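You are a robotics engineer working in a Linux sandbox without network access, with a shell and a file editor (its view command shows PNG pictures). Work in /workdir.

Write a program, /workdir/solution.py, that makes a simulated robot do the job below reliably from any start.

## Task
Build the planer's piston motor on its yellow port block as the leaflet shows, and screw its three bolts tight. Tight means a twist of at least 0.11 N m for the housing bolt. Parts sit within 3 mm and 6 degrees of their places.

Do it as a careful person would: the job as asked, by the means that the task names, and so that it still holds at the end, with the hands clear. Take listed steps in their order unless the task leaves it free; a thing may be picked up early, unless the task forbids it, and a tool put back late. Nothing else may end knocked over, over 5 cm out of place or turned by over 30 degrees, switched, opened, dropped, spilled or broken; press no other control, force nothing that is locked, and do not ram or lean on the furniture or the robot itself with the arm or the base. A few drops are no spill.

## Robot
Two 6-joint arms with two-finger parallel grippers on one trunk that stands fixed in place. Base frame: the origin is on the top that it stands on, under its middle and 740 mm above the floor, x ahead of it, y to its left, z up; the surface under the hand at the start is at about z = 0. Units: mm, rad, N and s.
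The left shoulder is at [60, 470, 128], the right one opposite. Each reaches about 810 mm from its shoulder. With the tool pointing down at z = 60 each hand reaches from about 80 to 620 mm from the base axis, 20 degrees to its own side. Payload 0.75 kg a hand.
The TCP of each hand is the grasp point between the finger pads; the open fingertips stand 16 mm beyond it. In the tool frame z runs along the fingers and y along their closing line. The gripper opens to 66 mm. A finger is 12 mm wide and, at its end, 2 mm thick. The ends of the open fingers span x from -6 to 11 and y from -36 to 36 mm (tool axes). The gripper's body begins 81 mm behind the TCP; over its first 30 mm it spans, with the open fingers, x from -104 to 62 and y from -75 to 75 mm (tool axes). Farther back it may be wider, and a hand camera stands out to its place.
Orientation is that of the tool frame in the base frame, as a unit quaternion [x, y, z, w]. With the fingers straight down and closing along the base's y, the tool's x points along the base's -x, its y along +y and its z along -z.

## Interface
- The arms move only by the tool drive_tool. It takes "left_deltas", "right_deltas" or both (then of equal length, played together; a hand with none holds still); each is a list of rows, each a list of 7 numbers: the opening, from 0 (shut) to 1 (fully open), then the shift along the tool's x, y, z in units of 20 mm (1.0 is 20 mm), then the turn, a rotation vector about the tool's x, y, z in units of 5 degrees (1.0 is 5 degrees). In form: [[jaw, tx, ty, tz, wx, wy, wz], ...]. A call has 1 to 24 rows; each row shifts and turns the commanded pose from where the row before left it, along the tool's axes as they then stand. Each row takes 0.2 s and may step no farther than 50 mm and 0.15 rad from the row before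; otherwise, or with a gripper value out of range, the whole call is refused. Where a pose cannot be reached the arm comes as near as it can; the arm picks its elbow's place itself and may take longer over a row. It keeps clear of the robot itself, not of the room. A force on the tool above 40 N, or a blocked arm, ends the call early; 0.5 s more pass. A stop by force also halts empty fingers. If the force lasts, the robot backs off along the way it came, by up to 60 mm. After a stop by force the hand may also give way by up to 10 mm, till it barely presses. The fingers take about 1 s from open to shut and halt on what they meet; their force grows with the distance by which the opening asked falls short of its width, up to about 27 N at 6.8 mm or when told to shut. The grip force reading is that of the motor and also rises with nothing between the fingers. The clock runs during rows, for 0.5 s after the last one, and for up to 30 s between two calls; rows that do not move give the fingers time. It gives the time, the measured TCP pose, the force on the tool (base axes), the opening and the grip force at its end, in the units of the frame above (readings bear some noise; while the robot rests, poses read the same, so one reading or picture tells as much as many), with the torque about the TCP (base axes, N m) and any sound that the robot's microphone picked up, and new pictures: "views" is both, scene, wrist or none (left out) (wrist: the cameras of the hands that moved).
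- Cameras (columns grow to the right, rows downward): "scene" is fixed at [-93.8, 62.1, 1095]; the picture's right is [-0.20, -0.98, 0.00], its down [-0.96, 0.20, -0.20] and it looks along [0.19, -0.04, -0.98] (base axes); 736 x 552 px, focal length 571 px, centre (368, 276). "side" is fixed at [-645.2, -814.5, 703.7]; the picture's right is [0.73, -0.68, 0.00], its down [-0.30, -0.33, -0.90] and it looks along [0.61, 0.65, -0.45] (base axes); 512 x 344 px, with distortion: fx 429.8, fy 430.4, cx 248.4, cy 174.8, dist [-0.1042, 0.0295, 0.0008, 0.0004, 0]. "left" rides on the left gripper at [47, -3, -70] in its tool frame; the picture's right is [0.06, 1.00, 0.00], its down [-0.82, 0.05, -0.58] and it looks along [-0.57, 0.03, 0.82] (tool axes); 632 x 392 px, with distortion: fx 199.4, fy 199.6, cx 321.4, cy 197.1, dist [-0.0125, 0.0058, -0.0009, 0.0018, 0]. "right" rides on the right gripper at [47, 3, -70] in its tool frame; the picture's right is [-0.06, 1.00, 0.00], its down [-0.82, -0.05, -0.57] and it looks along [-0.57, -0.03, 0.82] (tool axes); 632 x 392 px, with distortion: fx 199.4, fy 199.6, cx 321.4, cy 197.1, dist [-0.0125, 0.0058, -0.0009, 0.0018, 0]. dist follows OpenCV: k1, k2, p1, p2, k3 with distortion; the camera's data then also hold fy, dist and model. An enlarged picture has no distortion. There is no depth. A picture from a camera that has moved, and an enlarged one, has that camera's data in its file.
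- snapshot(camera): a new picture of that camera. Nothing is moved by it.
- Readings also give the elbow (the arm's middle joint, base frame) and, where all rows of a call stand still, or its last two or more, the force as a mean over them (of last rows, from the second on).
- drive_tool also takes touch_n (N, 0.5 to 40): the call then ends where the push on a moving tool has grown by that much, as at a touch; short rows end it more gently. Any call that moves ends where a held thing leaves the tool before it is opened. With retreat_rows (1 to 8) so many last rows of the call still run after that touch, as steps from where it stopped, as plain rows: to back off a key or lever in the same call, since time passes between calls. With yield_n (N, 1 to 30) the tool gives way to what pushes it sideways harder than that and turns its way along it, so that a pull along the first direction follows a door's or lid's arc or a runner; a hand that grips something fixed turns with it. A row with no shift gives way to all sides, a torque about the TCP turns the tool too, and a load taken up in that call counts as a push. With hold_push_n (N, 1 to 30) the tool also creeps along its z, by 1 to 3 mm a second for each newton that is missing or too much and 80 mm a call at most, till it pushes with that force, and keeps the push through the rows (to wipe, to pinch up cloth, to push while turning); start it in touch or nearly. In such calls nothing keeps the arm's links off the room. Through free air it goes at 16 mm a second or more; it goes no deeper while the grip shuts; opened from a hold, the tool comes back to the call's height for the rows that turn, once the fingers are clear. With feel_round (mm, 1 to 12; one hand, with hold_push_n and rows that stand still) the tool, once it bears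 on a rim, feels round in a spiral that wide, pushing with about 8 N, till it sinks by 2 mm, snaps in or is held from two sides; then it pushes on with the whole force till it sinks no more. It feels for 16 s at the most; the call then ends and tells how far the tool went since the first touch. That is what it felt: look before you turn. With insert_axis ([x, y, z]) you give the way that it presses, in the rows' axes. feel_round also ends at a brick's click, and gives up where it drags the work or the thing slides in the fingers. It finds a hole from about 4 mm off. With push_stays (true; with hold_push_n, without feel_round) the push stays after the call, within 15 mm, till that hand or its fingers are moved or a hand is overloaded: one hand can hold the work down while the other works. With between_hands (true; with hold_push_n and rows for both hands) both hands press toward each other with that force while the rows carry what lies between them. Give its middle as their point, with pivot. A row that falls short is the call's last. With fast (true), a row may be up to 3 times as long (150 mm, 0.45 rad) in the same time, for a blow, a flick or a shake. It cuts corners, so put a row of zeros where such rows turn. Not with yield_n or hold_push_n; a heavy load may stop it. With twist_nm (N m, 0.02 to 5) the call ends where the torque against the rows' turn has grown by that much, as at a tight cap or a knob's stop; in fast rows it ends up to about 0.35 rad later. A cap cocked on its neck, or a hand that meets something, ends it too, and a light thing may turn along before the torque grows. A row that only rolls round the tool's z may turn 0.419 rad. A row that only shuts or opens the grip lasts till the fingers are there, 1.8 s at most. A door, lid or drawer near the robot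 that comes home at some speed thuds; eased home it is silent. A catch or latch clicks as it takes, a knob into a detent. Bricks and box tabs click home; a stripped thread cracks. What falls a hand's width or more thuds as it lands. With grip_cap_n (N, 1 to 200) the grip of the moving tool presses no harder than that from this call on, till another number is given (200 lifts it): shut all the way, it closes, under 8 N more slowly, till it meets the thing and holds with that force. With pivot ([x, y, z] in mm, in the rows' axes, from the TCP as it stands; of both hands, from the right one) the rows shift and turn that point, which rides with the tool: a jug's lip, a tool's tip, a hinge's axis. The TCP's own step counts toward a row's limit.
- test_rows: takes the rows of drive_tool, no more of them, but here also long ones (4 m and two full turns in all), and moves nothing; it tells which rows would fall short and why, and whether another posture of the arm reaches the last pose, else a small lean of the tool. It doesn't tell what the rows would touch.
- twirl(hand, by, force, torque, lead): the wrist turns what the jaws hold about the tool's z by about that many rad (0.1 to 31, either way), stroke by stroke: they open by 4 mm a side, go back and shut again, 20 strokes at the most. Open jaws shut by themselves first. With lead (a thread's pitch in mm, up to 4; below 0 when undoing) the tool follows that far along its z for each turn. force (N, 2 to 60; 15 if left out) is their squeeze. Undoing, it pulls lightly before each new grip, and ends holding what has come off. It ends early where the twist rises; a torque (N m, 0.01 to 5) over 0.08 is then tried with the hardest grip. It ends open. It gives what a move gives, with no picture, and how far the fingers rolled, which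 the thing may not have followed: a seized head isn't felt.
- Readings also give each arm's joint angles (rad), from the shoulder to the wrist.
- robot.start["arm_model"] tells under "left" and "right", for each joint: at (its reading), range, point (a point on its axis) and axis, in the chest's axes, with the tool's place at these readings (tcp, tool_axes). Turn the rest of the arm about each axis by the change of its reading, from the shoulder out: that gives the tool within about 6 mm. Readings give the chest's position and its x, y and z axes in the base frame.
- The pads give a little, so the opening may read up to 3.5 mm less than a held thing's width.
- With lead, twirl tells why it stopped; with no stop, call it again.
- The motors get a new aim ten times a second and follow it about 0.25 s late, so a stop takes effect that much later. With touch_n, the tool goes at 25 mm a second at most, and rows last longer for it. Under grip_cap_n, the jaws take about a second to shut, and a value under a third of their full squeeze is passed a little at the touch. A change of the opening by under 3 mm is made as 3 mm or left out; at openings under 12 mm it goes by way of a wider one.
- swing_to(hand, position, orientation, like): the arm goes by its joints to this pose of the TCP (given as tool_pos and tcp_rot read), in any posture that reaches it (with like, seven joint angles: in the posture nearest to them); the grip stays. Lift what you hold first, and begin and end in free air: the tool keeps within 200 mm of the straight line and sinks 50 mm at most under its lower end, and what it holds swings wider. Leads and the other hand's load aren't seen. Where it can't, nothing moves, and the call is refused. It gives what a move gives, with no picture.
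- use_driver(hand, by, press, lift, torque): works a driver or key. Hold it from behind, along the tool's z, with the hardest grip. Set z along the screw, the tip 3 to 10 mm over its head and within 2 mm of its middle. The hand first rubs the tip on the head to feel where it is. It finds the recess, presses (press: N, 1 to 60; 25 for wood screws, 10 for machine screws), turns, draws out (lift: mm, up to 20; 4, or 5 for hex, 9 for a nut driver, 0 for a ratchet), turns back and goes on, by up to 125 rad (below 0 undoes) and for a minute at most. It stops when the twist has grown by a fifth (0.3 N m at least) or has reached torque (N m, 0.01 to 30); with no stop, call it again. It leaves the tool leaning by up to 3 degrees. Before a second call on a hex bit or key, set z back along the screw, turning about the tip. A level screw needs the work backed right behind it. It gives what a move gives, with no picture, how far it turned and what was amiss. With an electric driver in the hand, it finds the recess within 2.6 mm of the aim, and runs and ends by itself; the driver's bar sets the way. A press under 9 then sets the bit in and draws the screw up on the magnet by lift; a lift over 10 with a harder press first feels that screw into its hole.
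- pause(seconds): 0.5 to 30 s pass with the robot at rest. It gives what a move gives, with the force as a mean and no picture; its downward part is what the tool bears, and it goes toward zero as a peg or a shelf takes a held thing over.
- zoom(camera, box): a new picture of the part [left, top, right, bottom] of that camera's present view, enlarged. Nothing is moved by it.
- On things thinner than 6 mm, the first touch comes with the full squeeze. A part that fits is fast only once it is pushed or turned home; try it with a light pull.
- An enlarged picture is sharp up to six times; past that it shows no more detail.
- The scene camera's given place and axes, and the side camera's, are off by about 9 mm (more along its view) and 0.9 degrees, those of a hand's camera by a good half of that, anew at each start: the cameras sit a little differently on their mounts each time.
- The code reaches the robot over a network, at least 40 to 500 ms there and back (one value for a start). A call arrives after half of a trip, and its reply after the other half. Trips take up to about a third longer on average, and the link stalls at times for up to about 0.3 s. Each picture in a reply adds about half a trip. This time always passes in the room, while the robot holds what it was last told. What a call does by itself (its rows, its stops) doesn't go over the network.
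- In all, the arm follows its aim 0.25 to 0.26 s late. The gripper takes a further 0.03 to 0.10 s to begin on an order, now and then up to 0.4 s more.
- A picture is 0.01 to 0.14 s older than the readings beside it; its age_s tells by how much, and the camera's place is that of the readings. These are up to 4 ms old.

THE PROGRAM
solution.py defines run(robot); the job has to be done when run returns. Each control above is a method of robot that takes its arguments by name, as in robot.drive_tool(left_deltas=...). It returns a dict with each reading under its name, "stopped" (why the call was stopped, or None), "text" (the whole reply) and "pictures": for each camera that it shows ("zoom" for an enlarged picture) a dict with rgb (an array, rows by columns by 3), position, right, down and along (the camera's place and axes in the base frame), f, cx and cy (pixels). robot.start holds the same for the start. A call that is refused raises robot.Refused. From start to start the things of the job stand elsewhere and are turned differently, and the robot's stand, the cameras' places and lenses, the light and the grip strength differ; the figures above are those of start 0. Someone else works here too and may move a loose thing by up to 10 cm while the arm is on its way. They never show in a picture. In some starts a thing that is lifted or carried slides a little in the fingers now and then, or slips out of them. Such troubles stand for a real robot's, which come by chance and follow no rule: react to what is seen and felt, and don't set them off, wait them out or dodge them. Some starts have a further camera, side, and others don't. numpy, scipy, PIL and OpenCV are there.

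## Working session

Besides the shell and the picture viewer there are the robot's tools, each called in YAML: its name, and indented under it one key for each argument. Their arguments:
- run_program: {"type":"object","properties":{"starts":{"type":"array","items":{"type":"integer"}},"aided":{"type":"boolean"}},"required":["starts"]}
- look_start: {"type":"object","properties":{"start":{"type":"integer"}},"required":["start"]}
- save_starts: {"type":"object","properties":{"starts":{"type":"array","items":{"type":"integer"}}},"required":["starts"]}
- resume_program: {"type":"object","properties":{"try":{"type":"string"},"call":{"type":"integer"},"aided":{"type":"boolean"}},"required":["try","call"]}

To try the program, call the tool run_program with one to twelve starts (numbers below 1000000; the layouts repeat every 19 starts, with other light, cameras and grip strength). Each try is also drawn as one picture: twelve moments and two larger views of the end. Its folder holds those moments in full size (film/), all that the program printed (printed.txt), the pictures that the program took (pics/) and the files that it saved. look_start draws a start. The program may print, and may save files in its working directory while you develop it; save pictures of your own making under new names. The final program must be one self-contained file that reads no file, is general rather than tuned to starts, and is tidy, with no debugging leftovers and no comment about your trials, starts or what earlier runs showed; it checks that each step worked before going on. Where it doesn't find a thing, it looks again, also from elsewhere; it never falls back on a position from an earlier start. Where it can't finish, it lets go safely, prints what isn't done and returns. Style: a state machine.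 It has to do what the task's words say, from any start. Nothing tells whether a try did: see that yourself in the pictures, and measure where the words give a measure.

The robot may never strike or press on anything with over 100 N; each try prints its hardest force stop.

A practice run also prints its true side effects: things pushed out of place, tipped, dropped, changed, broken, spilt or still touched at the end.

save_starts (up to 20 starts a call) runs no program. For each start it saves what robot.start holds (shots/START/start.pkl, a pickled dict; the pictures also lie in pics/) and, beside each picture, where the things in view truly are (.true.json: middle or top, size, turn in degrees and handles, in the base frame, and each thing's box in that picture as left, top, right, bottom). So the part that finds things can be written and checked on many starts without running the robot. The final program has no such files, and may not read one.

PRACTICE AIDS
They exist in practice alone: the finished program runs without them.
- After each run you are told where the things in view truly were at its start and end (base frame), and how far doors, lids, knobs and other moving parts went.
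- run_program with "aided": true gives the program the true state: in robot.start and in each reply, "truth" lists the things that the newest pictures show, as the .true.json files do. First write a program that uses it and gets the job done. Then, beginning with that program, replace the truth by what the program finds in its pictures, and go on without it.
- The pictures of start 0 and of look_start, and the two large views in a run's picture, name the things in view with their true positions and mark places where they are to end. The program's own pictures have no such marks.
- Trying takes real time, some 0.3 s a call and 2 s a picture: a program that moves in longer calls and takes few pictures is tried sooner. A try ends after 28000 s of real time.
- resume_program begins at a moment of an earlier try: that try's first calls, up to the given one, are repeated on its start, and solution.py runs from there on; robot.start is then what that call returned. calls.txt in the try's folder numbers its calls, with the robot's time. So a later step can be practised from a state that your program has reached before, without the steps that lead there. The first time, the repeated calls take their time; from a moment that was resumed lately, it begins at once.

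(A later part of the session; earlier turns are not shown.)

run_program:
  starts: [0,1,2,3,4,5,6,7,8,9,46,47]

```text
start 0: the program ran to its end; ended at 1412 s after 436 calls; force stops 0; side effects: none; picture: runs/044_start0/film.png
truly, at the start (base frame, mm): valve plate middle [75.0, 145.0, 16.0], turned -70.0 degrees; cylinder barrel middle [175.0, 179.0, 24.0], turned -86.0 degrees; ball guide middle [295.0, 129.0, 7.0], turned -108.0 degrees; piston retainer middle [75.0, 235.0, 15.0], turned -90.0 degrees; motor piston middle [59.0, -169.0, 29.0], turned -90.0 degrees; motor piston middle [59.0, -215.0, 29.0], turned -90.0 degrees; motor piston middle [59.0, -261.0, 29.0], turned -90.0 degrees; motor piston middle [105.0, -169.0, 29.0], turned -90.0 degrees; motor piston middle [105.0, -215.0, 29.0], turned -90.0 degrees; motor piston middle [105.0, -261.0, 29.0], turned -90.0 degrees; motor piston middle [151.0, -169.0, 29.0], turned -90.0 degrees; motor piston middle [151.0, -215.0, 29.0], turned -90.0 degrees; motor piston middle [151.0, -261.0, 29.0], turned -90.0 degrees; drive shaft middle [250.0, -166.0, 58.0], turned -90.0 degrees; thrust plate middle [75.0, 325.0, 16.0], turned -90.0 degrees; motor housing middle [210.0, 320.0, 49.0], turned -80.0 degrees
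truly, at the end (base frame, mm): valve plate middle [75.0, 145.0, 16.0], turned -70.0 degrees; cylinder barrel middle [175.0, 179.0, 24.0], turned -86.0 degrees; ball guide middle [295.0, 129.0, 7.0], turned -108.0 degrees; piston retainer middle [75.0, 235.0, 15.0], turned -90.0 degrees; motor piston middle [59.0, -169.0, 29.0], turned -90.0 degrees; motor piston middle [59.0, -215.0, 29.0], turned -90.0 degrees; motor piston middle [59.0, -261.0, 29.0], turned -90.0 degrees; motor piston middle [105.0, -169.0, 29.0], turned -90.0 degrees; motor piston middle [105.0, -215.0, 29.0], turned -90.0 degrees; motor piston middle [105.0, -261.0, 29.0], turned -90.0 degrees; motor piston middle [151.0, -169.0, 29.0], turned -90.0 degrees; motor piston middle [151.0, -215.0, 29.0], turned -90.0 degrees; motor piston middle [151.0, -261.0, 29.0], turned -90.0 degrees; drive shaft middle [250.0, -166.0, 58.0], turned -90.0 degrees; thrust plate middle [75.0, 325.0, 16.0], turned -90.0 degrees; motor housing middle [218.0, 0.0, 93.0], turned -90.0 degrees
Trouble: rehearsed drop
Trouble: the housing bolt is nowhere to be seen
Not fitted: housing bolt, housing bolt
Bolts not tight: 3
calls 436 wall 2547 cpu 646

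start 1: the program ran to its end; ended at 1355 s after 693 calls; force stops 0; side effects: none; picture: runs/044_start1/film.png
truly, at the start (base frame, mm): valve plate middle [75.0, 145.0, 16.0], turned -70.0 degrees; cylinder barrel middle [180.0, 167.0, 24.0], turned -102.0 degrees; ball guide middle [262.0, 170.0, 7.0], turned -65.0 degrees; piston retainer middle [75.0, 235.0, 15.0], turned -90.0 degrees; motor piston middle [59.0, -169.0, 29.0], turned -90.0 degrees; motor piston middle [59.0, -215.0, 29.0], turned -90.0 degrees; motor piston middle [59.0, -261.0, 29.0], turned -90.0 degrees; motor piston middle [105.0, -169.0, 29.0], turned -90.0 degrees; motor piston middle [105.0, -215.0, 29.0], turned -90.0 degrees; motor piston middle [105.0, -261.0, 29.0], turned -90.0 degrees; motor piston middle [151.0, -169.0, 29.0], turned -90.0 degrees; motor piston middle [151.0, -215.0, 29.0], turned -90.0 degrees; motor piston middle [151.0, -261.0, 29.0], turned -90.0 degrees; drive shaft middle [250.0, -166.0, 58.0], turned -90.0 degrees; thrust plate middle [75.0, 325.0, 16.0], turned -90.0 degrees; motor housing middle [226.0, 285.0, 49.0], turned -89.0 degrees
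truly, at the end (base frame, mm): valve plate middle [75.0, 145.0, 16.0], turned -70.0 degrees; cylinder barrel middle [180.0, 167.0, 24.0], turned -102.0 degrees; ball guide middle [262.0, 170.0, 7.0], turned -65.0 degrees; piston retainer middle [75.0, 235.0, 15.0], turned -90.0 degrees; motor piston middle [59.0, -169.0, 29.0], turned -90.0 degrees; motor piston middle [59.0, -215.0, 29.0], turned -90.0 degrees; motor piston middle [59.0, -261.0, 29.0], turned -90.0 degrees; motor piston middle [105.0, -169.0, 29.0], turned -90.0 degrees; motor piston middle [105.0, -215.0, 29.0], turned -90.0 degrees; motor piston middle [105.0, -261.0, 29.0], turned -90.0 degrees; motor piston middle [151.0, -169.0, 29.0], turned -90.0 degrees; motor piston middle [151.0, -215.0, 29.0], turned -90.0 degrees; motor piston middle [151.0, -261.0, 29.0], turned -90.0 degrees; drive shaft middle [250.0, -166.0, 58.0], turned -90.0 degrees; thrust plate middle [75.0, 325.0, 16.0], turned -90.0 degrees; motor housing middle [218.0, 0.0, 93.0], turned -91.0 degrees
Trouble: rehearsed drop
Trouble: the housing bolt is held up
Trouble: rehearsed drop
Trouble: rehearsed drop
The motor is built and its bolts are tight.
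calls 693 wall 1503 cpu 144

start 2: the program ran to its end; ended at 1436 s after 522 calls; force stops 0; side effects: none; picture: runs/044_start2/film.png
truly, at the start (base frame, mm): valve plate middle [75.0, 145.0, 16.0], turned -70.0 degrees; cylinder barrel middle [161.0, 146.0, 24.0], turned -96.0 degrees; ball guide middle [236.0, 163.0, 7.0], turned -112.0 degrees; piston retainer middle [75.0, 235.0, 15.0], turned -90.0 degrees; motor piston middle [59.0, -169.0, 29.0], turned -90.0 degrees; motor piston middle [59.0, -215.0, 29.0], turned -90.0 degrees; motor piston middle [59.0, -261.0, 29.0], turned -90.0 degrees; motor piston middle [105.0, -169.0, 29.0], turned -90.0 degrees; motor piston middle [105.0, -215.0, 29.0], turned -90.0 degrees; motor piston middle [105.0, -261.0, 29.0], turned -90.0 degrees; motor piston middle [151.0, -169.0, 29.0], turned -90.0 degrees; motor piston middle [151.0, -215.0, 29.0], turned -90.0 degrees; motor piston middle [151.0, -261.0, 29.0], turned -90.0 degrees; drive shaft middle [250.0, -166.0, 58.0], turned -90.0 degrees; thrust plate middle [75.0, 325.0, 16.0], turned -90.0 degrees; motor housing middle [286.0, 265.0, 49.0], turned -102.0 degrees
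truly, at the end (base frame, mm): valve plate middle [75.0, 145.0, 16.0], turned -70.0 degrees; cylinder barrel middle [161.0, 146.0, 24.0], turned -96.0 degrees; ball guide middle [236.0, 163.0, 7.0], turned -112.0 degrees; piston retainer middle [75.0, 235.0, 15.0], turned -90.0 degrees; motor piston middle [59.0, -169.0, 29.0], turned -90.0 degrees; motor piston middle [59.0, -215.0, 29.0], turned -90.0 degrees; motor piston middle [59.0, -261.0, 29.0], turned -90.0 degrees; motor piston middle [105.0, -169.0, 29.0], turned -90.0 degrees; motor piston middle [105.0, -215.0, 29.0], turned -90.0 degrees; motor piston middle [105.0, -261.0, 29.0], turned -90.0 degrees; motor piston middle [151.0, -169.0, 29.0], turned -90.0 degrees; motor piston middle [151.0, -215.0, 29.0], turned -90.0 degrees; motor piston middle [151.0, -261.0, 29.0], turned -90.0 degrees; drive shaft middle [250.0, -166.0, 58.0], turned -90.0 degrees; thrust plate middle [75.0, 325.0, 16.0], turned -90.0 degrees; motor housing middle [218.0, 0.0, 93.0], turned -90.0 degrees
Trouble: rehearsed drop
Trouble: rehearsed drop
Trouble: the housing bolt is not where it should be
Trouble: the housing bolt is nowhere to be seen
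Not fitted: housing bolt, housing bolt
Bolts not tight: 3
calls 522 wall 2629 cpu 679

start 3: the program ran to its end; ended at 1217 s after 562 calls; force stops 0; side effects: none; picture: runs/044_start3/film.png
truly, at the start (base frame, mm): valve plate middle [75.0, 145.0, 16.0], turned -70.0 degrees; cylinder barrel middle [174.0, 146.0, 24.0], turned -76.0 degrees; ball guide middle [307.0, 158.0, 7.0], turned -117.0 degrees; piston retainer middle [75.0, 235.0, 15.0], turned -90.0 degrees; motor piston middle [59.0, -169.0, 29.0], turned -90.0 degrees; motor piston middle [59.0, -215.0, 29.0], turned -90.0 degrees; motor piston middle [59.0, -261.0, 29.0], turned -90.0 degrees; motor piston middle [105.0, -169.0, 29.0], turned -90.0 degrees; motor piston middle [105.0, -215.0, 29.0], turned -90.0 degrees; motor piston middle [105.0, -261.0, 29.0], turned -90.0 degrees; motor piston middle [151.0, -169.0, 29.0], turned -90.0 degrees; motor piston middle [151.0, -215.0, 29.0], turned -90.0 degrees; motor piston middle [151.0, -261.0, 29.0], turned -90.0 degrees; drive shaft middle [250.0, -166.0, 58.0], turned -90.0 degrees; thrust plate middle [75.0, 325.0, 16.0], turned -90.0 degrees; motor housing middle [290.0, 276.0, 49.0], turned -80.0 degrees
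truly, at the end (base frame, mm): valve plate middle [75.0, 145.0, 16.0], turned -70.0 degrees; cylinder barrel middle [174.0, 146.0, 24.0], turned -76.0 degrees; ball guide middle [307.0, 158.0, 7.0], turned -117.0 degrees; piston retainer middle [75.0, 235.0, 15.0], turned -90.0 degrees; motor piston middle [59.0, -169.0, 29.0], turned -90.0 degrees; motor piston middle [59.0, -215.0, 29.0], turned -90.0 degrees; motor piston middle [59.0, -261.0, 29.0], turned -90.0 degrees; motor piston middle [105.0, -169.0, 29.0], turned -90.0 degrees; motor piston middle [105.0, -215.0, 29.0], turned -90.0 degrees; motor piston middle [105.0, -261.0, 29.0], turned -90.0 degrees; motor piston middle [151.0, -169.0, 29.0], turned -90.0 degrees; motor piston middle [151.0, -215.0, 29.0], turned -90.0 degrees; motor piston middle [151.0, -261.0, 29.0], turned -90.0 degrees; drive shaft middle [250.0, -166.0, 58.0], turned -90.0 degrees; thrust plate middle [75.0, 325.0, 16.0], turned -90.0 degrees; motor housing middle [219.0, 0.0, 93.0], turned -90.0 degrees
Trouble: rehearsed drop
Trouble: stopped in row 3 (right hand): the held thing left the tool; the commanded pose is now the measured one
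Trouble: stopped in row 4 (right hand): the held thing left the tool; the commanded pose is now the measured one
Not fitted: housing bolt
Bolts not tight: 3
calls 562 wall 1433 cpu 154

start 4: the program ran to its end; ended at 1178 s after 382 calls; force stops 0; side effects: none; picture: runs/044_start4/film.png
truly, at the start (base frame, mm): valve plate middle [75.0, 145.0, 16.0], turned -70.0 degrees; cylinder barrel middle [165.0, 177.0, 24.0], turned -84.0 degrees; ball guide middle [237.0, 138.0, 7.0], turned -82.0 degrees; piston retainer middle [75.0, 235.0, 15.0], turned -90.0 degrees; motor piston middle [59.0, -169.0, 29.0], turned -90.0 degrees; motor piston middle [59.0, -215.0, 29.0], turned -90.0 degrees; motor piston middle [59.0, -261.0, 29.0], turned -90.0 degrees; motor piston middle [105.0, -169.0, 29.0], turned -90.0 degrees; motor piston middle [105.0, -215.0, 29.0], turned -90.0 degrees; motor piston middle [105.0, -261.0, 29.0], turned -90.0 degrees; motor piston middle [151.0, -169.0, 29.0], turned -90.0 degrees; motor piston middle [151.0, -215.0, 29.0], turned -90.0 degrees; motor piston middle [151.0, -261.0, 29.0], turned -90.0 degrees; drive shaft middle [250.0, -166.0, 58.0], turned -90.0 degrees; thrust plate middle [75.0, 325.0, 16.0], turned -90.0 degrees; motor housing middle [255.0, 313.0, 49.0], turned -98.0 degrees
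truly, at the end (base frame, mm): valve plate middle [75.0, 145.0, 16.0], turned -70.0 degrees; cylinder barrel middle [165.0, 177.0, 24.0], turned -84.0 degrees; ball guide middle [237.0, 138.0, 7.0], turned -82.0 degrees; piston retainer middle [75.0, 235.0, 15.0], turned -90.0 degrees; motor piston middle [59.0, -169.0, 29.0], turned -90.0 degrees; motor piston middle [59.0, -215.0, 29.0], turned -90.0 degrees; motor piston middle [59.0, -261.0, 29.0], turned -90.0 degrees; motor piston middle [105.0, -169.0, 29.0], turned -90.0 degrees; motor piston middle [105.0, -215.0, 29.0], turned -90.0 degrees; motor piston middle [105.0, -261.0, 29.0], turned -90.0 degrees; motor piston middle [151.0, -169.0, 29.0], turned -90.0 degrees; motor piston middle [151.0, -215.0, 29.0], turned -90.0 degrees; motor piston middle [151.0, -261.0, 29.0], turned -90.0 degrees; drive shaft middle [250.0, -165.0, 58.0], turned -90.0 degrees; thrust plate middle [75.0, 325.0, 16.0], turned -90.0 degrees; motor housing middle [218.0, 0.0, 93.0], turned -91.0 degrees
Trouble: rehearsed drop
Trouble: rehearsed drop
Trouble: the housing bolt is nowhere to be seen
Not fitted: housing bolt, housing bolt, housing bolt
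Bolts not tight: 3
calls 382 wall 2330 cpu 594

start 5: the program ran to its end; ended at 1494 s after 552 calls; force stops 0; side effects: none; picture: runs/044_start5/film.png
truly, at the start (base frame, mm): valve plate middle [75.0, 145.0, 16.0], turned -70.0 degrees; cylinder barrel middle [192.0, 155.0, 24.0], turned -79.0 degrees; ball guide middle [280.0, 202.0, 7.0], turned -82.0 degrees; piston retainer middle [75.0, 235.0, 15.0], turned -90.0 degrees; motor piston middle [59.0, -169.0, 29.0], turned -90.0 degrees; motor piston middle [59.0, -215.0, 29.0], turned -90.0 degrees; motor piston middle [59.0, -261.0, 29.0], turned -90.0 degrees; motor piston middle [105.0, -169.0, 29.0], turned -90.0 degrees; motor piston middle [105.0, -215.0, 29.0], turned -90.0 degrees; motor piston middle [105.0, -261.0, 29.0], turned -90.0 degrees; motor piston middle [151.0, -169.0, 29.0], turned -90.0 degrees; motor piston middle [151.0, -215.0, 29.0], turned -90.0 degrees; motor piston middle [151.0, -261.0, 29.0], turned -90.0 degrees; drive shaft middle [250.0, -166.0, 58.0], turned -90.0 degrees; thrust plate middle [75.0, 325.0, 16.0], turned -90.0 degrees; motor housing middle [301.0, 310.0, 49.0], turned -55.0 degrees
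truly, at the end (base frame, mm): valve plate middle [75.0, 145.0, 16.0], turned -70.0 degrees; cylinder barrel middle [192.0, 155.0, 24.0], turned -79.0 degrees; ball guide middle [280.0, 202.0, 7.0], turned -82.0 degrees; piston retainer middle [75.0, 235.0, 15.0], turned -90.0 degrees; motor piston middle [59.0, -169.0, 29.0], turned -90.0 degrees; motor piston middle [59.0, -215.0, 29.0], turned -90.0 degrees; motor piston middle [59.0, -261.0, 29.0], turned -90.0 degrees; motor piston middle [105.0, -169.0, 29.0], turned -90.0 degrees; motor piston middle [105.0, -215.0, 29.0], turned -90.0 degrees; motor piston middle [105.0, -261.0, 29.0], turned -90.0 degrees; motor piston middle [151.0, -169.0, 29.0], turned -94.0 degrees; motor piston middle [151.0, -215.0, 29.0], turned -90.0 degrees; motor piston middle [151.0, -261.0, 29.0], turned -90.0 degrees; drive shaft middle [250.0, -166.0, 58.0], turned -90.0 degrees; thrust plate middle [75.0, 325.0, 16.0], turned -90.0 degrees; motor housing middle [219.0, 0.0, 93.0], turned -90.0 degrees
Trouble: rehearsed drop
Trouble: rehearsed drop
Trouble: rehearsed drop
Trouble: the housing bolt is nowhere to be seen
Not fitted: housing bolt, housing bolt
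Bolts not tight: 3
calls 552 wall 2643 cpu 687

start 6: the program ran to its end; ended at 2127 s after 1066 calls; force stops 3, the hardest at 48 N; side effects: none; picture: runs/044_start6/film.png
truly, at the start (base frame, mm): valve plate middle [75.0, 145.0, 16.0], turned -70.0 degrees; cylinder barrel middle [185.0, 140.0, 24.0], turned -82.0 degrees; ball guide middle [183.0, 206.0, 7.0], turned -90.0 degrees; piston retainer middle [75.0, 235.0, 15.0], turned -90.0 degrees; motor piston middle [59.0, -169.0, 29.0], turned -90.0 degrees; motor piston middle [59.0, -215.0, 29.0], turned -90.0 degrees; motor piston middle [59.0, -261.0, 29.0], turned -90.0 degrees; motor piston middle [105.0, -169.0, 29.0], turned -90.0 degrees; motor piston middle [105.0, -215.0, 29.0], turned -90.0 degrees; motor piston middle [105.0, -261.0, 29.0], turned -90.0 degrees; motor piston middle [151.0, -169.0, 29.0], turned -90.0 degrees; motor piston middle [151.0, -215.0, 29.0], turned -90.0 degrees; motor piston middle [151.0, -261.0, 29.0], turned -90.0 degrees; drive shaft middle [250.0, -166.0, 58.0], turned -90.0 degrees; thrust plate middle [75.0, 325.0, 16.0], turned -90.0 degrees; motor housing middle [276.0, 256.0, 49.0], turned -86.0 degrees
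truly, at the end (base frame, mm): valve plate middle [75.0, 145.0, 16.0], turned -70.0 degrees; cylinder barrel middle [185.0, 140.0, 24.0], turned -82.0 degrees; ball guide middle [183.0, 206.0, 7.0], turned -90.0 degrees; piston retainer middle [75.0, 235.0, 15.0], turned -90.0 degrees; motor piston middle [59.0, -169.0, 29.0], turned -90.0 degrees; motor piston middle [59.0, -215.0, 29.0], turned -90.0 degrees; motor piston middle [59.0, -261.0, 29.0], turned -90.0 degrees; motor piston middle [106.0, -169.0, 29.0], turned -89.0 degrees; motor piston middle [105.0, -214.0, 29.0], turned -90.0 degrees; motor piston middle [105.0, -261.0, 29.0], turned -90.0 degrees; motor piston middle [150.0, -169.0, 29.0], turned -91.0 degrees; motor piston middle [151.0, -215.0, 29.0], turned -89.0 degrees; motor piston middle [151.0, -261.0, 29.0], turned -90.0 degrees; drive shaft middle [252.0, -162.0, 57.0], turned -82.0 degrees; thrust plate middle [75.0, 325.0, 16.0], turned -90.0 degrees; motor housing middle [219.0, 0.0, 93.0], turned -90.0 degrees
Trouble: rehearsed drop
Trouble: rehearsed drop
Trouble: the housing bolt is not where it should be
Trouble: the fingers missed
Trouble: stopped in row 5 (right hand): the force on the tool passed its limit at 44 N (the readings are from after the stop); the commanded pose is now the measured one
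Trouble: the housing bolt is not where it should be
Trouble: stopped in row 9 (right hand): the held thing left the tool; the commanded pose is now the measured one
Trouble: stopped in row 3 (right hand): the force on the tool passed its limit at 48 N (the readings are from after the stop); the commanded pose is now the measured one
Trouble: the housing bolt is not where it should be
Trouble: the housing bolt is not where it should be
Trouble: stopped in row 5 (right hand): the force on the tool passed its limit at 41 N (the readings are from after the stop); the commanded pose is now the measured one
Trouble: the housing bolt is not where it should be
Not fitted: housing bolt, housing bolt
Bolts not tight: 3
calls 1066 wall 2824 cpu 535

start 7: the program ran to its end; ended at 1172 s after 383 calls; force stops 0; side effects: none; picture: runs/044_start7/film.png
truly, at the start (base frame, mm): valve plate middle [75.0, 145.0, 16.0], turned -70.0 degrees; cylinder barrel middle [194.0, 166.0, 24.0], turned -78.0 degrees; ball guide middle [263.0, 166.0, 7.0], turned -84.0 degrees; piston retainer middle [75.0, 235.0, 15.0], turned -90.0 degrees; motor piston middle [59.0, -169.0, 29.0], turned -90.0 degrees; motor piston middle [59.0, -215.0, 29.0], turned -90.0 degrees; motor piston middle [59.0, -261.0, 29.0], turned -90.0 degrees; motor piston middle [105.0, -169.0, 29.0], turned -90.0 degrees; motor piston middle [105.0, -215.0, 29.0], turned -90.0 degrees; motor piston middle [105.0, -261.0, 29.0], turned -90.0 degrees; motor piston middle [151.0, -169.0, 29.0], turned -90.0 degrees; motor piston middle [151.0, -215.0, 29.0], turned -90.0 degrees; motor piston middle [151.0, -261.0, 29.0], turned -90.0 degrees; drive shaft middle [250.0, -166.0, 58.0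], turned -90.0 degrees; thrust plate middle [75.0, 325.0, 16.0], turned -90.0 degrees; motor housing middle [314.0, 314.0, 49.0], turned -95.0 degrees
truly, at the end (base frame, mm): valve plate middle [75.0, 145.0, 16.0], turned -70.0 degrees; cylinder barrel middle [194.0, 166.0, 24.0], turned -78.0 degrees; ball guide middle [263.0, 166.0, 7.0], turned -84.0 degrees; piston retainer middle [75.0, 235.0, 15.0], turned -90.0 degrees; motor piston middle [59.0, -169.0, 29.0], turned -90.0 degrees; motor piston middle [59.0, -215.0, 29.0], turned -90.0 degrees; motor piston middle [59.0, -261.0, 29.0], turned -90.0 degrees; motor piston middle [105.0, -169.0, 29.0], turned -90.0 degrees; motor piston middle [105.0, -215.0, 29.0], turned -90.0 degrees; motor piston middle [105.0, -261.0, 29.0], turned -90.0 degrees; motor piston middle [151.0, -169.0, 29.0], turned -90.0 degrees; motor piston middle [151.0, -215.0, 29.0], turned -90.0 degrees; motor piston middle [151.0, -261.0, 29.0], turned -90.0 degrees; drive shaft middle [252.0, -164.0, 58.0], turned -91.0 degrees; thrust plate middle [75.0, 325.0, 16.0], turned -90.0 degrees; motor housing middle [218.0, 0.0, 93.0], turned -90.0 degrees
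Trouble: rehearsed drop
Trouble: rehearsed drop
Trouble: the housing bolt is nowhere to be seen
Not fitted: housing bolt, housing bolt, housing bolt
Bolts not tight: 3
calls 383 wall 2370 cpu 623

start 8: the program ran to its end; ended at 1878 s after 1084 calls; force stops 0; side effects: none; picture: runs/044_start8/film.png
truly, at the start (base frame, mm): valve plate middle [75.0, 145.0, 16.0], turned -70.0 degrees; cylinder barrel middle [199.0, 162.0, 24.0], turned -87.0 degrees; ball guide middle [266.0, 154.0, 7.0], turned -113.0 degrees; piston retainer middle [75.0, 239.0, 15.0], turned -89.0 degrees; motor piston middle [59.0, -169.0, 29.0], turned -90.0 degrees; motor piston middle [59.0, -215.0, 29.0], turned -90.0 degrees; motor piston middle [59.0, -261.0, 29.0], turned -90.0 degrees; motor piston middle [105.0, -169.0, 29.0], turned -90.0 degrees; motor piston middle [105.0, -215.0, 29.0], turned -90.0 degrees; motor piston middle [105.0, -261.0, 29.0], turned -90.0 degrees; motor piston middle [151.0, -169.0, 29.0], turned -90.0 degrees; motor piston middle [151.0, -215.0, 29.0], turned -90.0 degrees; motor piston middle [151.0, -261.0, 29.0], turned -90.0 degrees; drive shaft middle [250.0, -166.0, 58.0], turned -90.0 degrees; thrust plate middle [75.0, 325.0, 16.0], turned -90.0 degrees; motor housing middle [295.0, 296.0, 49.0], turned -66.0 degrees
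truly, at the end (base frame, mm): valve plate middle [210.0, 0.0, 51.0], turned -90.0 degrees; cylinder barrel middle [210.0, 0.0, 77.0], turned -92.0 degrees; piston retainer middle [210.0, 0.0, 103.0], turned -91.0 degrees; motor piston middle [215.0, 21.0, 85.0], turned -111.0 degrees; motor piston middle [227.0, 13.0, 85.0], turned -102.0 degrees; motor piston middle [232.0, -1.0, 85.0], turned -122.0 degrees; motor piston middle [190.0, -7.0, 85.0], turned -107.0 degrees; motor piston middle [190.0, 8.0, 85.0], turned -96.0 degrees; motor piston middle [200.0, 19.0, 85.0], turned -103.0 degrees; motor piston middle [226.0, -15.0, 85.0], turned -76.0 degrees; motor piston middle [214.0, -22.0, 85.0], turned -73.0 degrees; motor piston middle [199.0, -19.0, 85.0], turned -75.0 degrees; drive shaft middle [210.0, 0.0, 108.0], turned -54.0 degrees; thrust plate middle [210.0, 0.0, 112.0], turned -73.0 degrees; motor housing middle [219.0, 0.0, 93.0], turned -89.0 degrees; housing bolt middle [257.0, 0.0, 85.0], turned -40.0 degrees
Trouble: rehearsed drop
Trouble: rehearsed drop
Trouble: rehearsed drop
The motor is built and its bolts are tight.
calls 1084 wall 2603 cpu 207

start 9: the program ran to its end; ended at 2152 s after 1063 calls; force stops 0; side effects: none; picture: runs/044_start9/film.png
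truly, at the start (base frame, mm): valve plate middle [75.0, 145.0, 16.0], turned -70.0 degrees; cylinder barrel middle [167.0, 145.0, 24.0], turned -99.0 degrees; ball guide middle [278.0, 175.0, 7.0], turned -105.0 degrees; piston retainer middle [75.0, 235.0, 15.0], turned -90.0 degrees; motor piston middle [59.0, -169.0, 29.0], turned -90.0 degrees; motor piston middle [59.0, -215.0, 29.0], turned -90.0 degrees; motor piston middle [59.0, -261.0, 29.0], turned -90.0 degrees; motor piston middle [105.0, -169.0, 29.0], turned -90.0 degrees; motor piston middle [105.0, -215.0, 29.0], turned -90.0 degrees; motor piston middle [105.0, -261.0, 29.0], turned -90.0 degrees; motor piston middle [151.0, -169.0, 29.0], turned -90.0 degrees; motor piston middle [151.0, -215.0, 29.0], turned -90.0 degrees; motor piston middle [151.0, -261.0, 29.0], turned -90.0 degrees; drive shaft middle [250.0, -166.0, 58.0], turned -90.0 degrees; thrust plate middle [75.0, 325.0, 16.0], turned -90.0 degrees; motor housing middle [254.0, 289.0, 49.0], turned -57.0 degrees
truly, at the end (base frame, mm): cylinder barrel middle [210.0, 0.0, 77.0], turned -91.0 degrees; ball guide middle [210.0, -1.0, 100.0], turned -70.0 degrees; piston retainer middle [210.0, 0.0, 103.0], turned -91.0 degrees; motor piston middle [214.0, 21.0, 85.0], turned -101.0 degrees; motor piston middle [227.0, 13.0, 85.0], turned -108.0 degrees; motor piston middle [232.0, -1.0, 85.0], turned -105.0 degrees; motor piston middle [190.0, -7.0, 85.0], turned -106.0 degrees; motor piston middle [190.0, 8.0, 85.0], turned -103.0 degrees; motor piston middle [200.0, 19.0, 85.0], turned -96.0 degrees; motor piston middle [226.0, -14.0, 85.0], turned -97.0 degrees; motor piston middle [213.0, -22.0, 85.0], turned -90.0 degrees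; motor piston middle [199.0, -19.0, 85.0], turned -96.0 degrees; drive shaft middle [210.0, 0.0, 108.0], turned -53.0 degrees; thrust plate middle [210.0, 0.0, 112.0], turned -66.0 degrees; motor housing middle [218.0, 0.0, 93.0], turned -90.0 degrees; housing bolt middle [257.0, 0.0, 85.0], turned 19.0 degrees
Trouble: rehearsed drop
Trouble: rehearsed drop
Trouble: rehearsed drop
The motor is built and its bolts are tight.
calls 1063 wall 2767 cpu 203

start 46: the program ran to its end; ended at 1932 s after 1082 calls; force stops 0; side effects: none; picture: runs/044_start46/film.png
truly, at the start (base frame, mm): valve plate middle [75.0, 145.0, 16.0], turned -70.0 degrees; cylinder barrel middle [199.0, 162.0, 24.0], turned -87.0 degrees; ball guide middle [266.0, 154.0, 7.0], turned -113.0 degrees; piston retainer middle [75.0, 239.0, 15.0], turned -89.0 degrees; motor piston middle [59.0, -169.0, 29.0], turned -90.0 degrees; motor piston middle [59.0, -215.0, 29.0], turned -90.0 degrees; motor piston middle [59.0, -261.0, 29.0], turned -90.0 degrees; motor piston middle [105.0, -169.0, 29.0], turned -90.0 degrees; motor piston middle [105.0, -215.0, 29.0], turned -90.0 degrees; motor piston middle [105.0, -261.0, 29.0], turned -90.0 degrees; motor piston middle [151.0, -169.0, 29.0], turned -90.0 degrees; motor piston middle [151.0, -215.0, 29.0], turned -90.0 degrees; motor piston middle [151.0, -261.0, 29.0], turned -90.0 degrees; drive shaft middle [250.0, -166.0, 58.0], turned -90.0 degrees; thrust plate middle [75.0, 325.0, 16.0], turned -90.0 degrees; motor housing middle [295.0, 296.0, 49.0], turned -66.0 degrees
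truly, at the end (base frame, mm): valve plate middle [210.0, 0.0, 51.0], turned -89.0 degrees; cylinder barrel middle [210.0, 0.0, 77.0], turned -90.0 degrees; ball guide middle [210.0, 0.0, 100.0], turned -129.0 degrees; piston retainer middle [210.0, 0.0, 103.0], turned -90.0 degrees; motor piston middle [214.0, 21.0, 85.0], turned -135.0 degrees; motor piston middle [227.0, 14.0, 85.0], turned -130.0 degrees; motor piston middle [232.0, 0.0, 85.0], turned -124.0 degrees; motor piston middle [190.0, 7.0, 85.0], turned -102.0 degrees; motor piston middle [199.0, 19.0, 85.0], turned -111.0 degrees; motor piston middle [200.0, -19.0, 85.0], turned -88.0 degrees; drive shaft middle [210.0, 0.0, 108.0], turned -91.0 degrees; thrust plate middle [210.0, 0.0, 112.0], turned -73.0 degrees; motor housing middle [218.0, 0.0, 93.0], turned -91.0 degrees; housing bolt middle [257.0, 0.0, 85.0], turned -45.0 degrees; housing bolt middle [187.0, 41.0, 85.0], turned -70.0 degrees; housing bolt middle [187.0, -41.0, 85.0], turned -55.0 degrees
Trouble: the thrust plate does not reach its seat
The motor is built and its bolts are tight.
calls 1082 wall 3019 cpu 196

start 47: the program ran to its end; ended at 1968 s after 1080 calls; force stops 0; side effects: none; picture: runs/044_start47/film.png
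truly, at the start (base frame, mm): valve plate middle [75.0, 145.0, 16.0], turned -70.0 degrees; cylinder barrel middle [167.0, 145.0, 24.0], turned -99.0 degrees; ball guide middle [278.0, 175.0, 7.0], turned -105.0 degrees; piston retainer middle [75.0, 235.0, 15.0], turned -90.0 degrees; motor piston middle [59.0, -169.0, 29.0], turned -90.0 degrees; motor piston middle [59.0, -215.0, 29.0], turned -90.0 degrees; motor piston middle [59.0, -261.0, 29.0], turned -90.0 degrees; motor piston middle [105.0, -169.0, 29.0], turned -90.0 degrees; motor piston middle [105.0, -215.0, 29.0], turned -90.0 degrees; motor piston middle [105.0, -261.0, 29.0], turned -90.0 degrees; motor piston middle [151.0, -169.0, 29.0], turned -90.0 degrees; motor piston middle [151.0, -215.0, 29.0], turned -90.0 degrees; motor piston middle [151.0, -261.0, 29.0], turned -90.0 degrees; drive shaft middle [250.0, -166.0, 58.0], turned -90.0 degrees; thrust plate middle [75.0, 325.0, 16.0], turned -90.0 degrees; motor housing middle [254.0, 289.0, 49.0], turned -57.0 degrees
truly, at the end (base frame, mm): valve plate middle [210.0, 0.0, 51.0], turned -90.0 degrees; cylinder barrel middle [210.0, 0.0, 77.0], turned -90.0 degrees; ball guide middle [210.0, 0.0, 100.0], turned -70.0 degrees; piston retainer middle [210.0, 0.0, 103.0], turned -90.0 degrees; motor piston middle [199.0, -18.0, 85.0], turned -100.0 degrees; motor piston middle [214.0, -21.0, 85.0], turned -114.0 degrees; motor piston middle [227.0, -14.0, 85.0], turned -110.0 degrees; motor piston middle [199.0, 19.0, 85.0], turned -101.0 degrees; motor piston middle [190.0, 8.0, 85.0], turned -101.0 degrees; motor piston middle [190.0, -7.0, 85.0], turned -95.0 degrees; motor piston middle [232.0, 0.0, 85.0], turned -95.0 degrees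; motor piston middle [227.0, 14.0, 85.0], turned -95.0 degrees; motor piston middle [214.0, 21.0, 85.0], turned -95.0 degrees; drive shaft middle [210.0, 0.0, 108.0], turned -52.0 degrees; thrust plate middle [210.0, 1.0, 112.0], turned -70.0 degrees; motor housing middle [218.0, 0.0, 93.0], turned -90.0 degrees
Trouble: the housing bolt is held up
Trouble: the housing bolt is held up
The motor is built and its bolts are tight.
calls 1080 wall 2756 cpu 191
```

```bash
cd /workdir; ls; wc -l src/*; cat build.sh; ls runs | tail -20; cat dev/mix1.py; cat dev/n.sh
```

```text
__pycache__
build.sh
dev
pics
runs
shots
solution.py
src
start0
   134 src/00_head.py
   147 src/10_shapes.py
    70 src/15_parts.py
   255 src/20_vision.py
    33 src/25_fingers.py
   101 src/30_estimate.py
   304 src/40_arm.py
   209 src/50_sight.py
   319 src/60_hands.py
   186 src/70_fitting.py
   285 src/80_job.py
  2043 total
#!/bin/bash
# usage: build.sh final | build.sh [experiment.py ...]
cd /workdir
if [ "$1" = final ]; then cat src/*.py > solution.py; else cat src/*.py dev/harness.py "$@" > solution.py; fi
python3 -m py_compile solution.py && wc -l solution.py
043_start38
043_start39
043_start40
043_start41
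043_start42
043_start43
043_start44
043_start45
044_start0
044_start1
044_start2
044_start3
044_start4
044_start46
044_start47
044_start5
044_start6
044_start7
044_start8
044_start9
# ---- rehearsal: starts <8 housing only with bolts let go in the lift or carry; 8..18 last parts let go over their seats
CAP[0]=4600
RNG=np.random.default_rng(START*7+9); DONE=set(); ARMED=[None]
_insert=Fitter.insert
def insert(self,step):
    first=id(step.part) not in DONE; DONE.add(id(step.part)); arm=self.arm; n=len(self.steps)
    if START<8 and first and step.part.shape is BOLT and RNG.random()<(0.75 if len(DONE)<4 else 0.5):
        if RNG.random()<0.5:
            d=ring(RNG.uniform(3,12),1,RNG.uniform(0,6.28))[0]; arm.move(pose((*d,0))@arm.tool(),free=False)
            arm.set_jaw(arm.held_width+10); arm.set_jaw(0); note('DROPPED',step.part.shape.name,'row lift',arm.tool()[:3,3]); raise Trouble('rehearsed drop')
        ARMED[0]=step.part
    if 8<=START<19 and first and 3<n<7:
        g=step.gates[0]; self.travel(arm,self.over(step,g,20)); self.watch(step)
        h=RNG.uniform(1,20); s=ring(RNG.uniform(0,2),1,RNG.uniform(0,6.28))[0]
        if step.part.shape in RODS:
            arm.move(self.over(step,g,4),pace=8); self.enter(step,g,np.array([0,0,0.25]))
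        else: arm.move(self.over(step,g,h,(*s,0)),pace=8)
        arm.set_jaw(arm.held_width+10); note('DROPPED',step.part.shape.name,step.part.pose[:3,3]-g.position()); raise Trouble('rehearsed drop')
    _insert(self,step)
Fitter.insert=insert
_play=Arm.play
def play(self,rows,aim,**o):
    if ARMED[0] is not None and self.load is ARMED[0] and len(rows)>6:
        ARMED[0]=None; k=int(RNG.integers(1,max(2,int(0.9*(len(rows)-4)))))
        w=min(1.0,(self.held_width+8)/OPENING)
        _play(self,rows[:k]+[[w,*r[1:]] for r in rows[k:k+2]],aim); self.jaw=0.0
        _play(self,[[0.0,0,0,0,0,0,0]],aim); self.aim=self.joints; self.settle()
        note('DROPPED',self.load.shape.name,'row',k,'of',len(rows),self.tool()[:3,3]); return 'rehearsed drop'
    return _play(self,rows,aim,**o)
Arm.play=play
_tighten=Job.tighten
def tighten(self):
    if START<19 and START%2: self.call_arm(self.arms[0].chain.points[0])
    return _tighten(self)
tighten.__name__='tighten'; Job.tighten=tighten
def dev_main(rob):
    job=Job(rob)
    if START<8: job.steps=job.steps[-4:]
    job.run(job.survey)
#!/bin/bash
# n.sh RUN from to [egrep-pattern]
awk -v a=$2 -v b=$3 '{n=$1; gsub(/[][]/,"",n); if(n+0>=a && n+0<=b) print}' /workdir/runs/$1/notes.txt | grep -E "${4:-.}" | sed -E 's/ +/ /g; s/ cpu [0-9.]+//; s/\.0([],])/\1/g' | cut -c1-${W:-150}
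```

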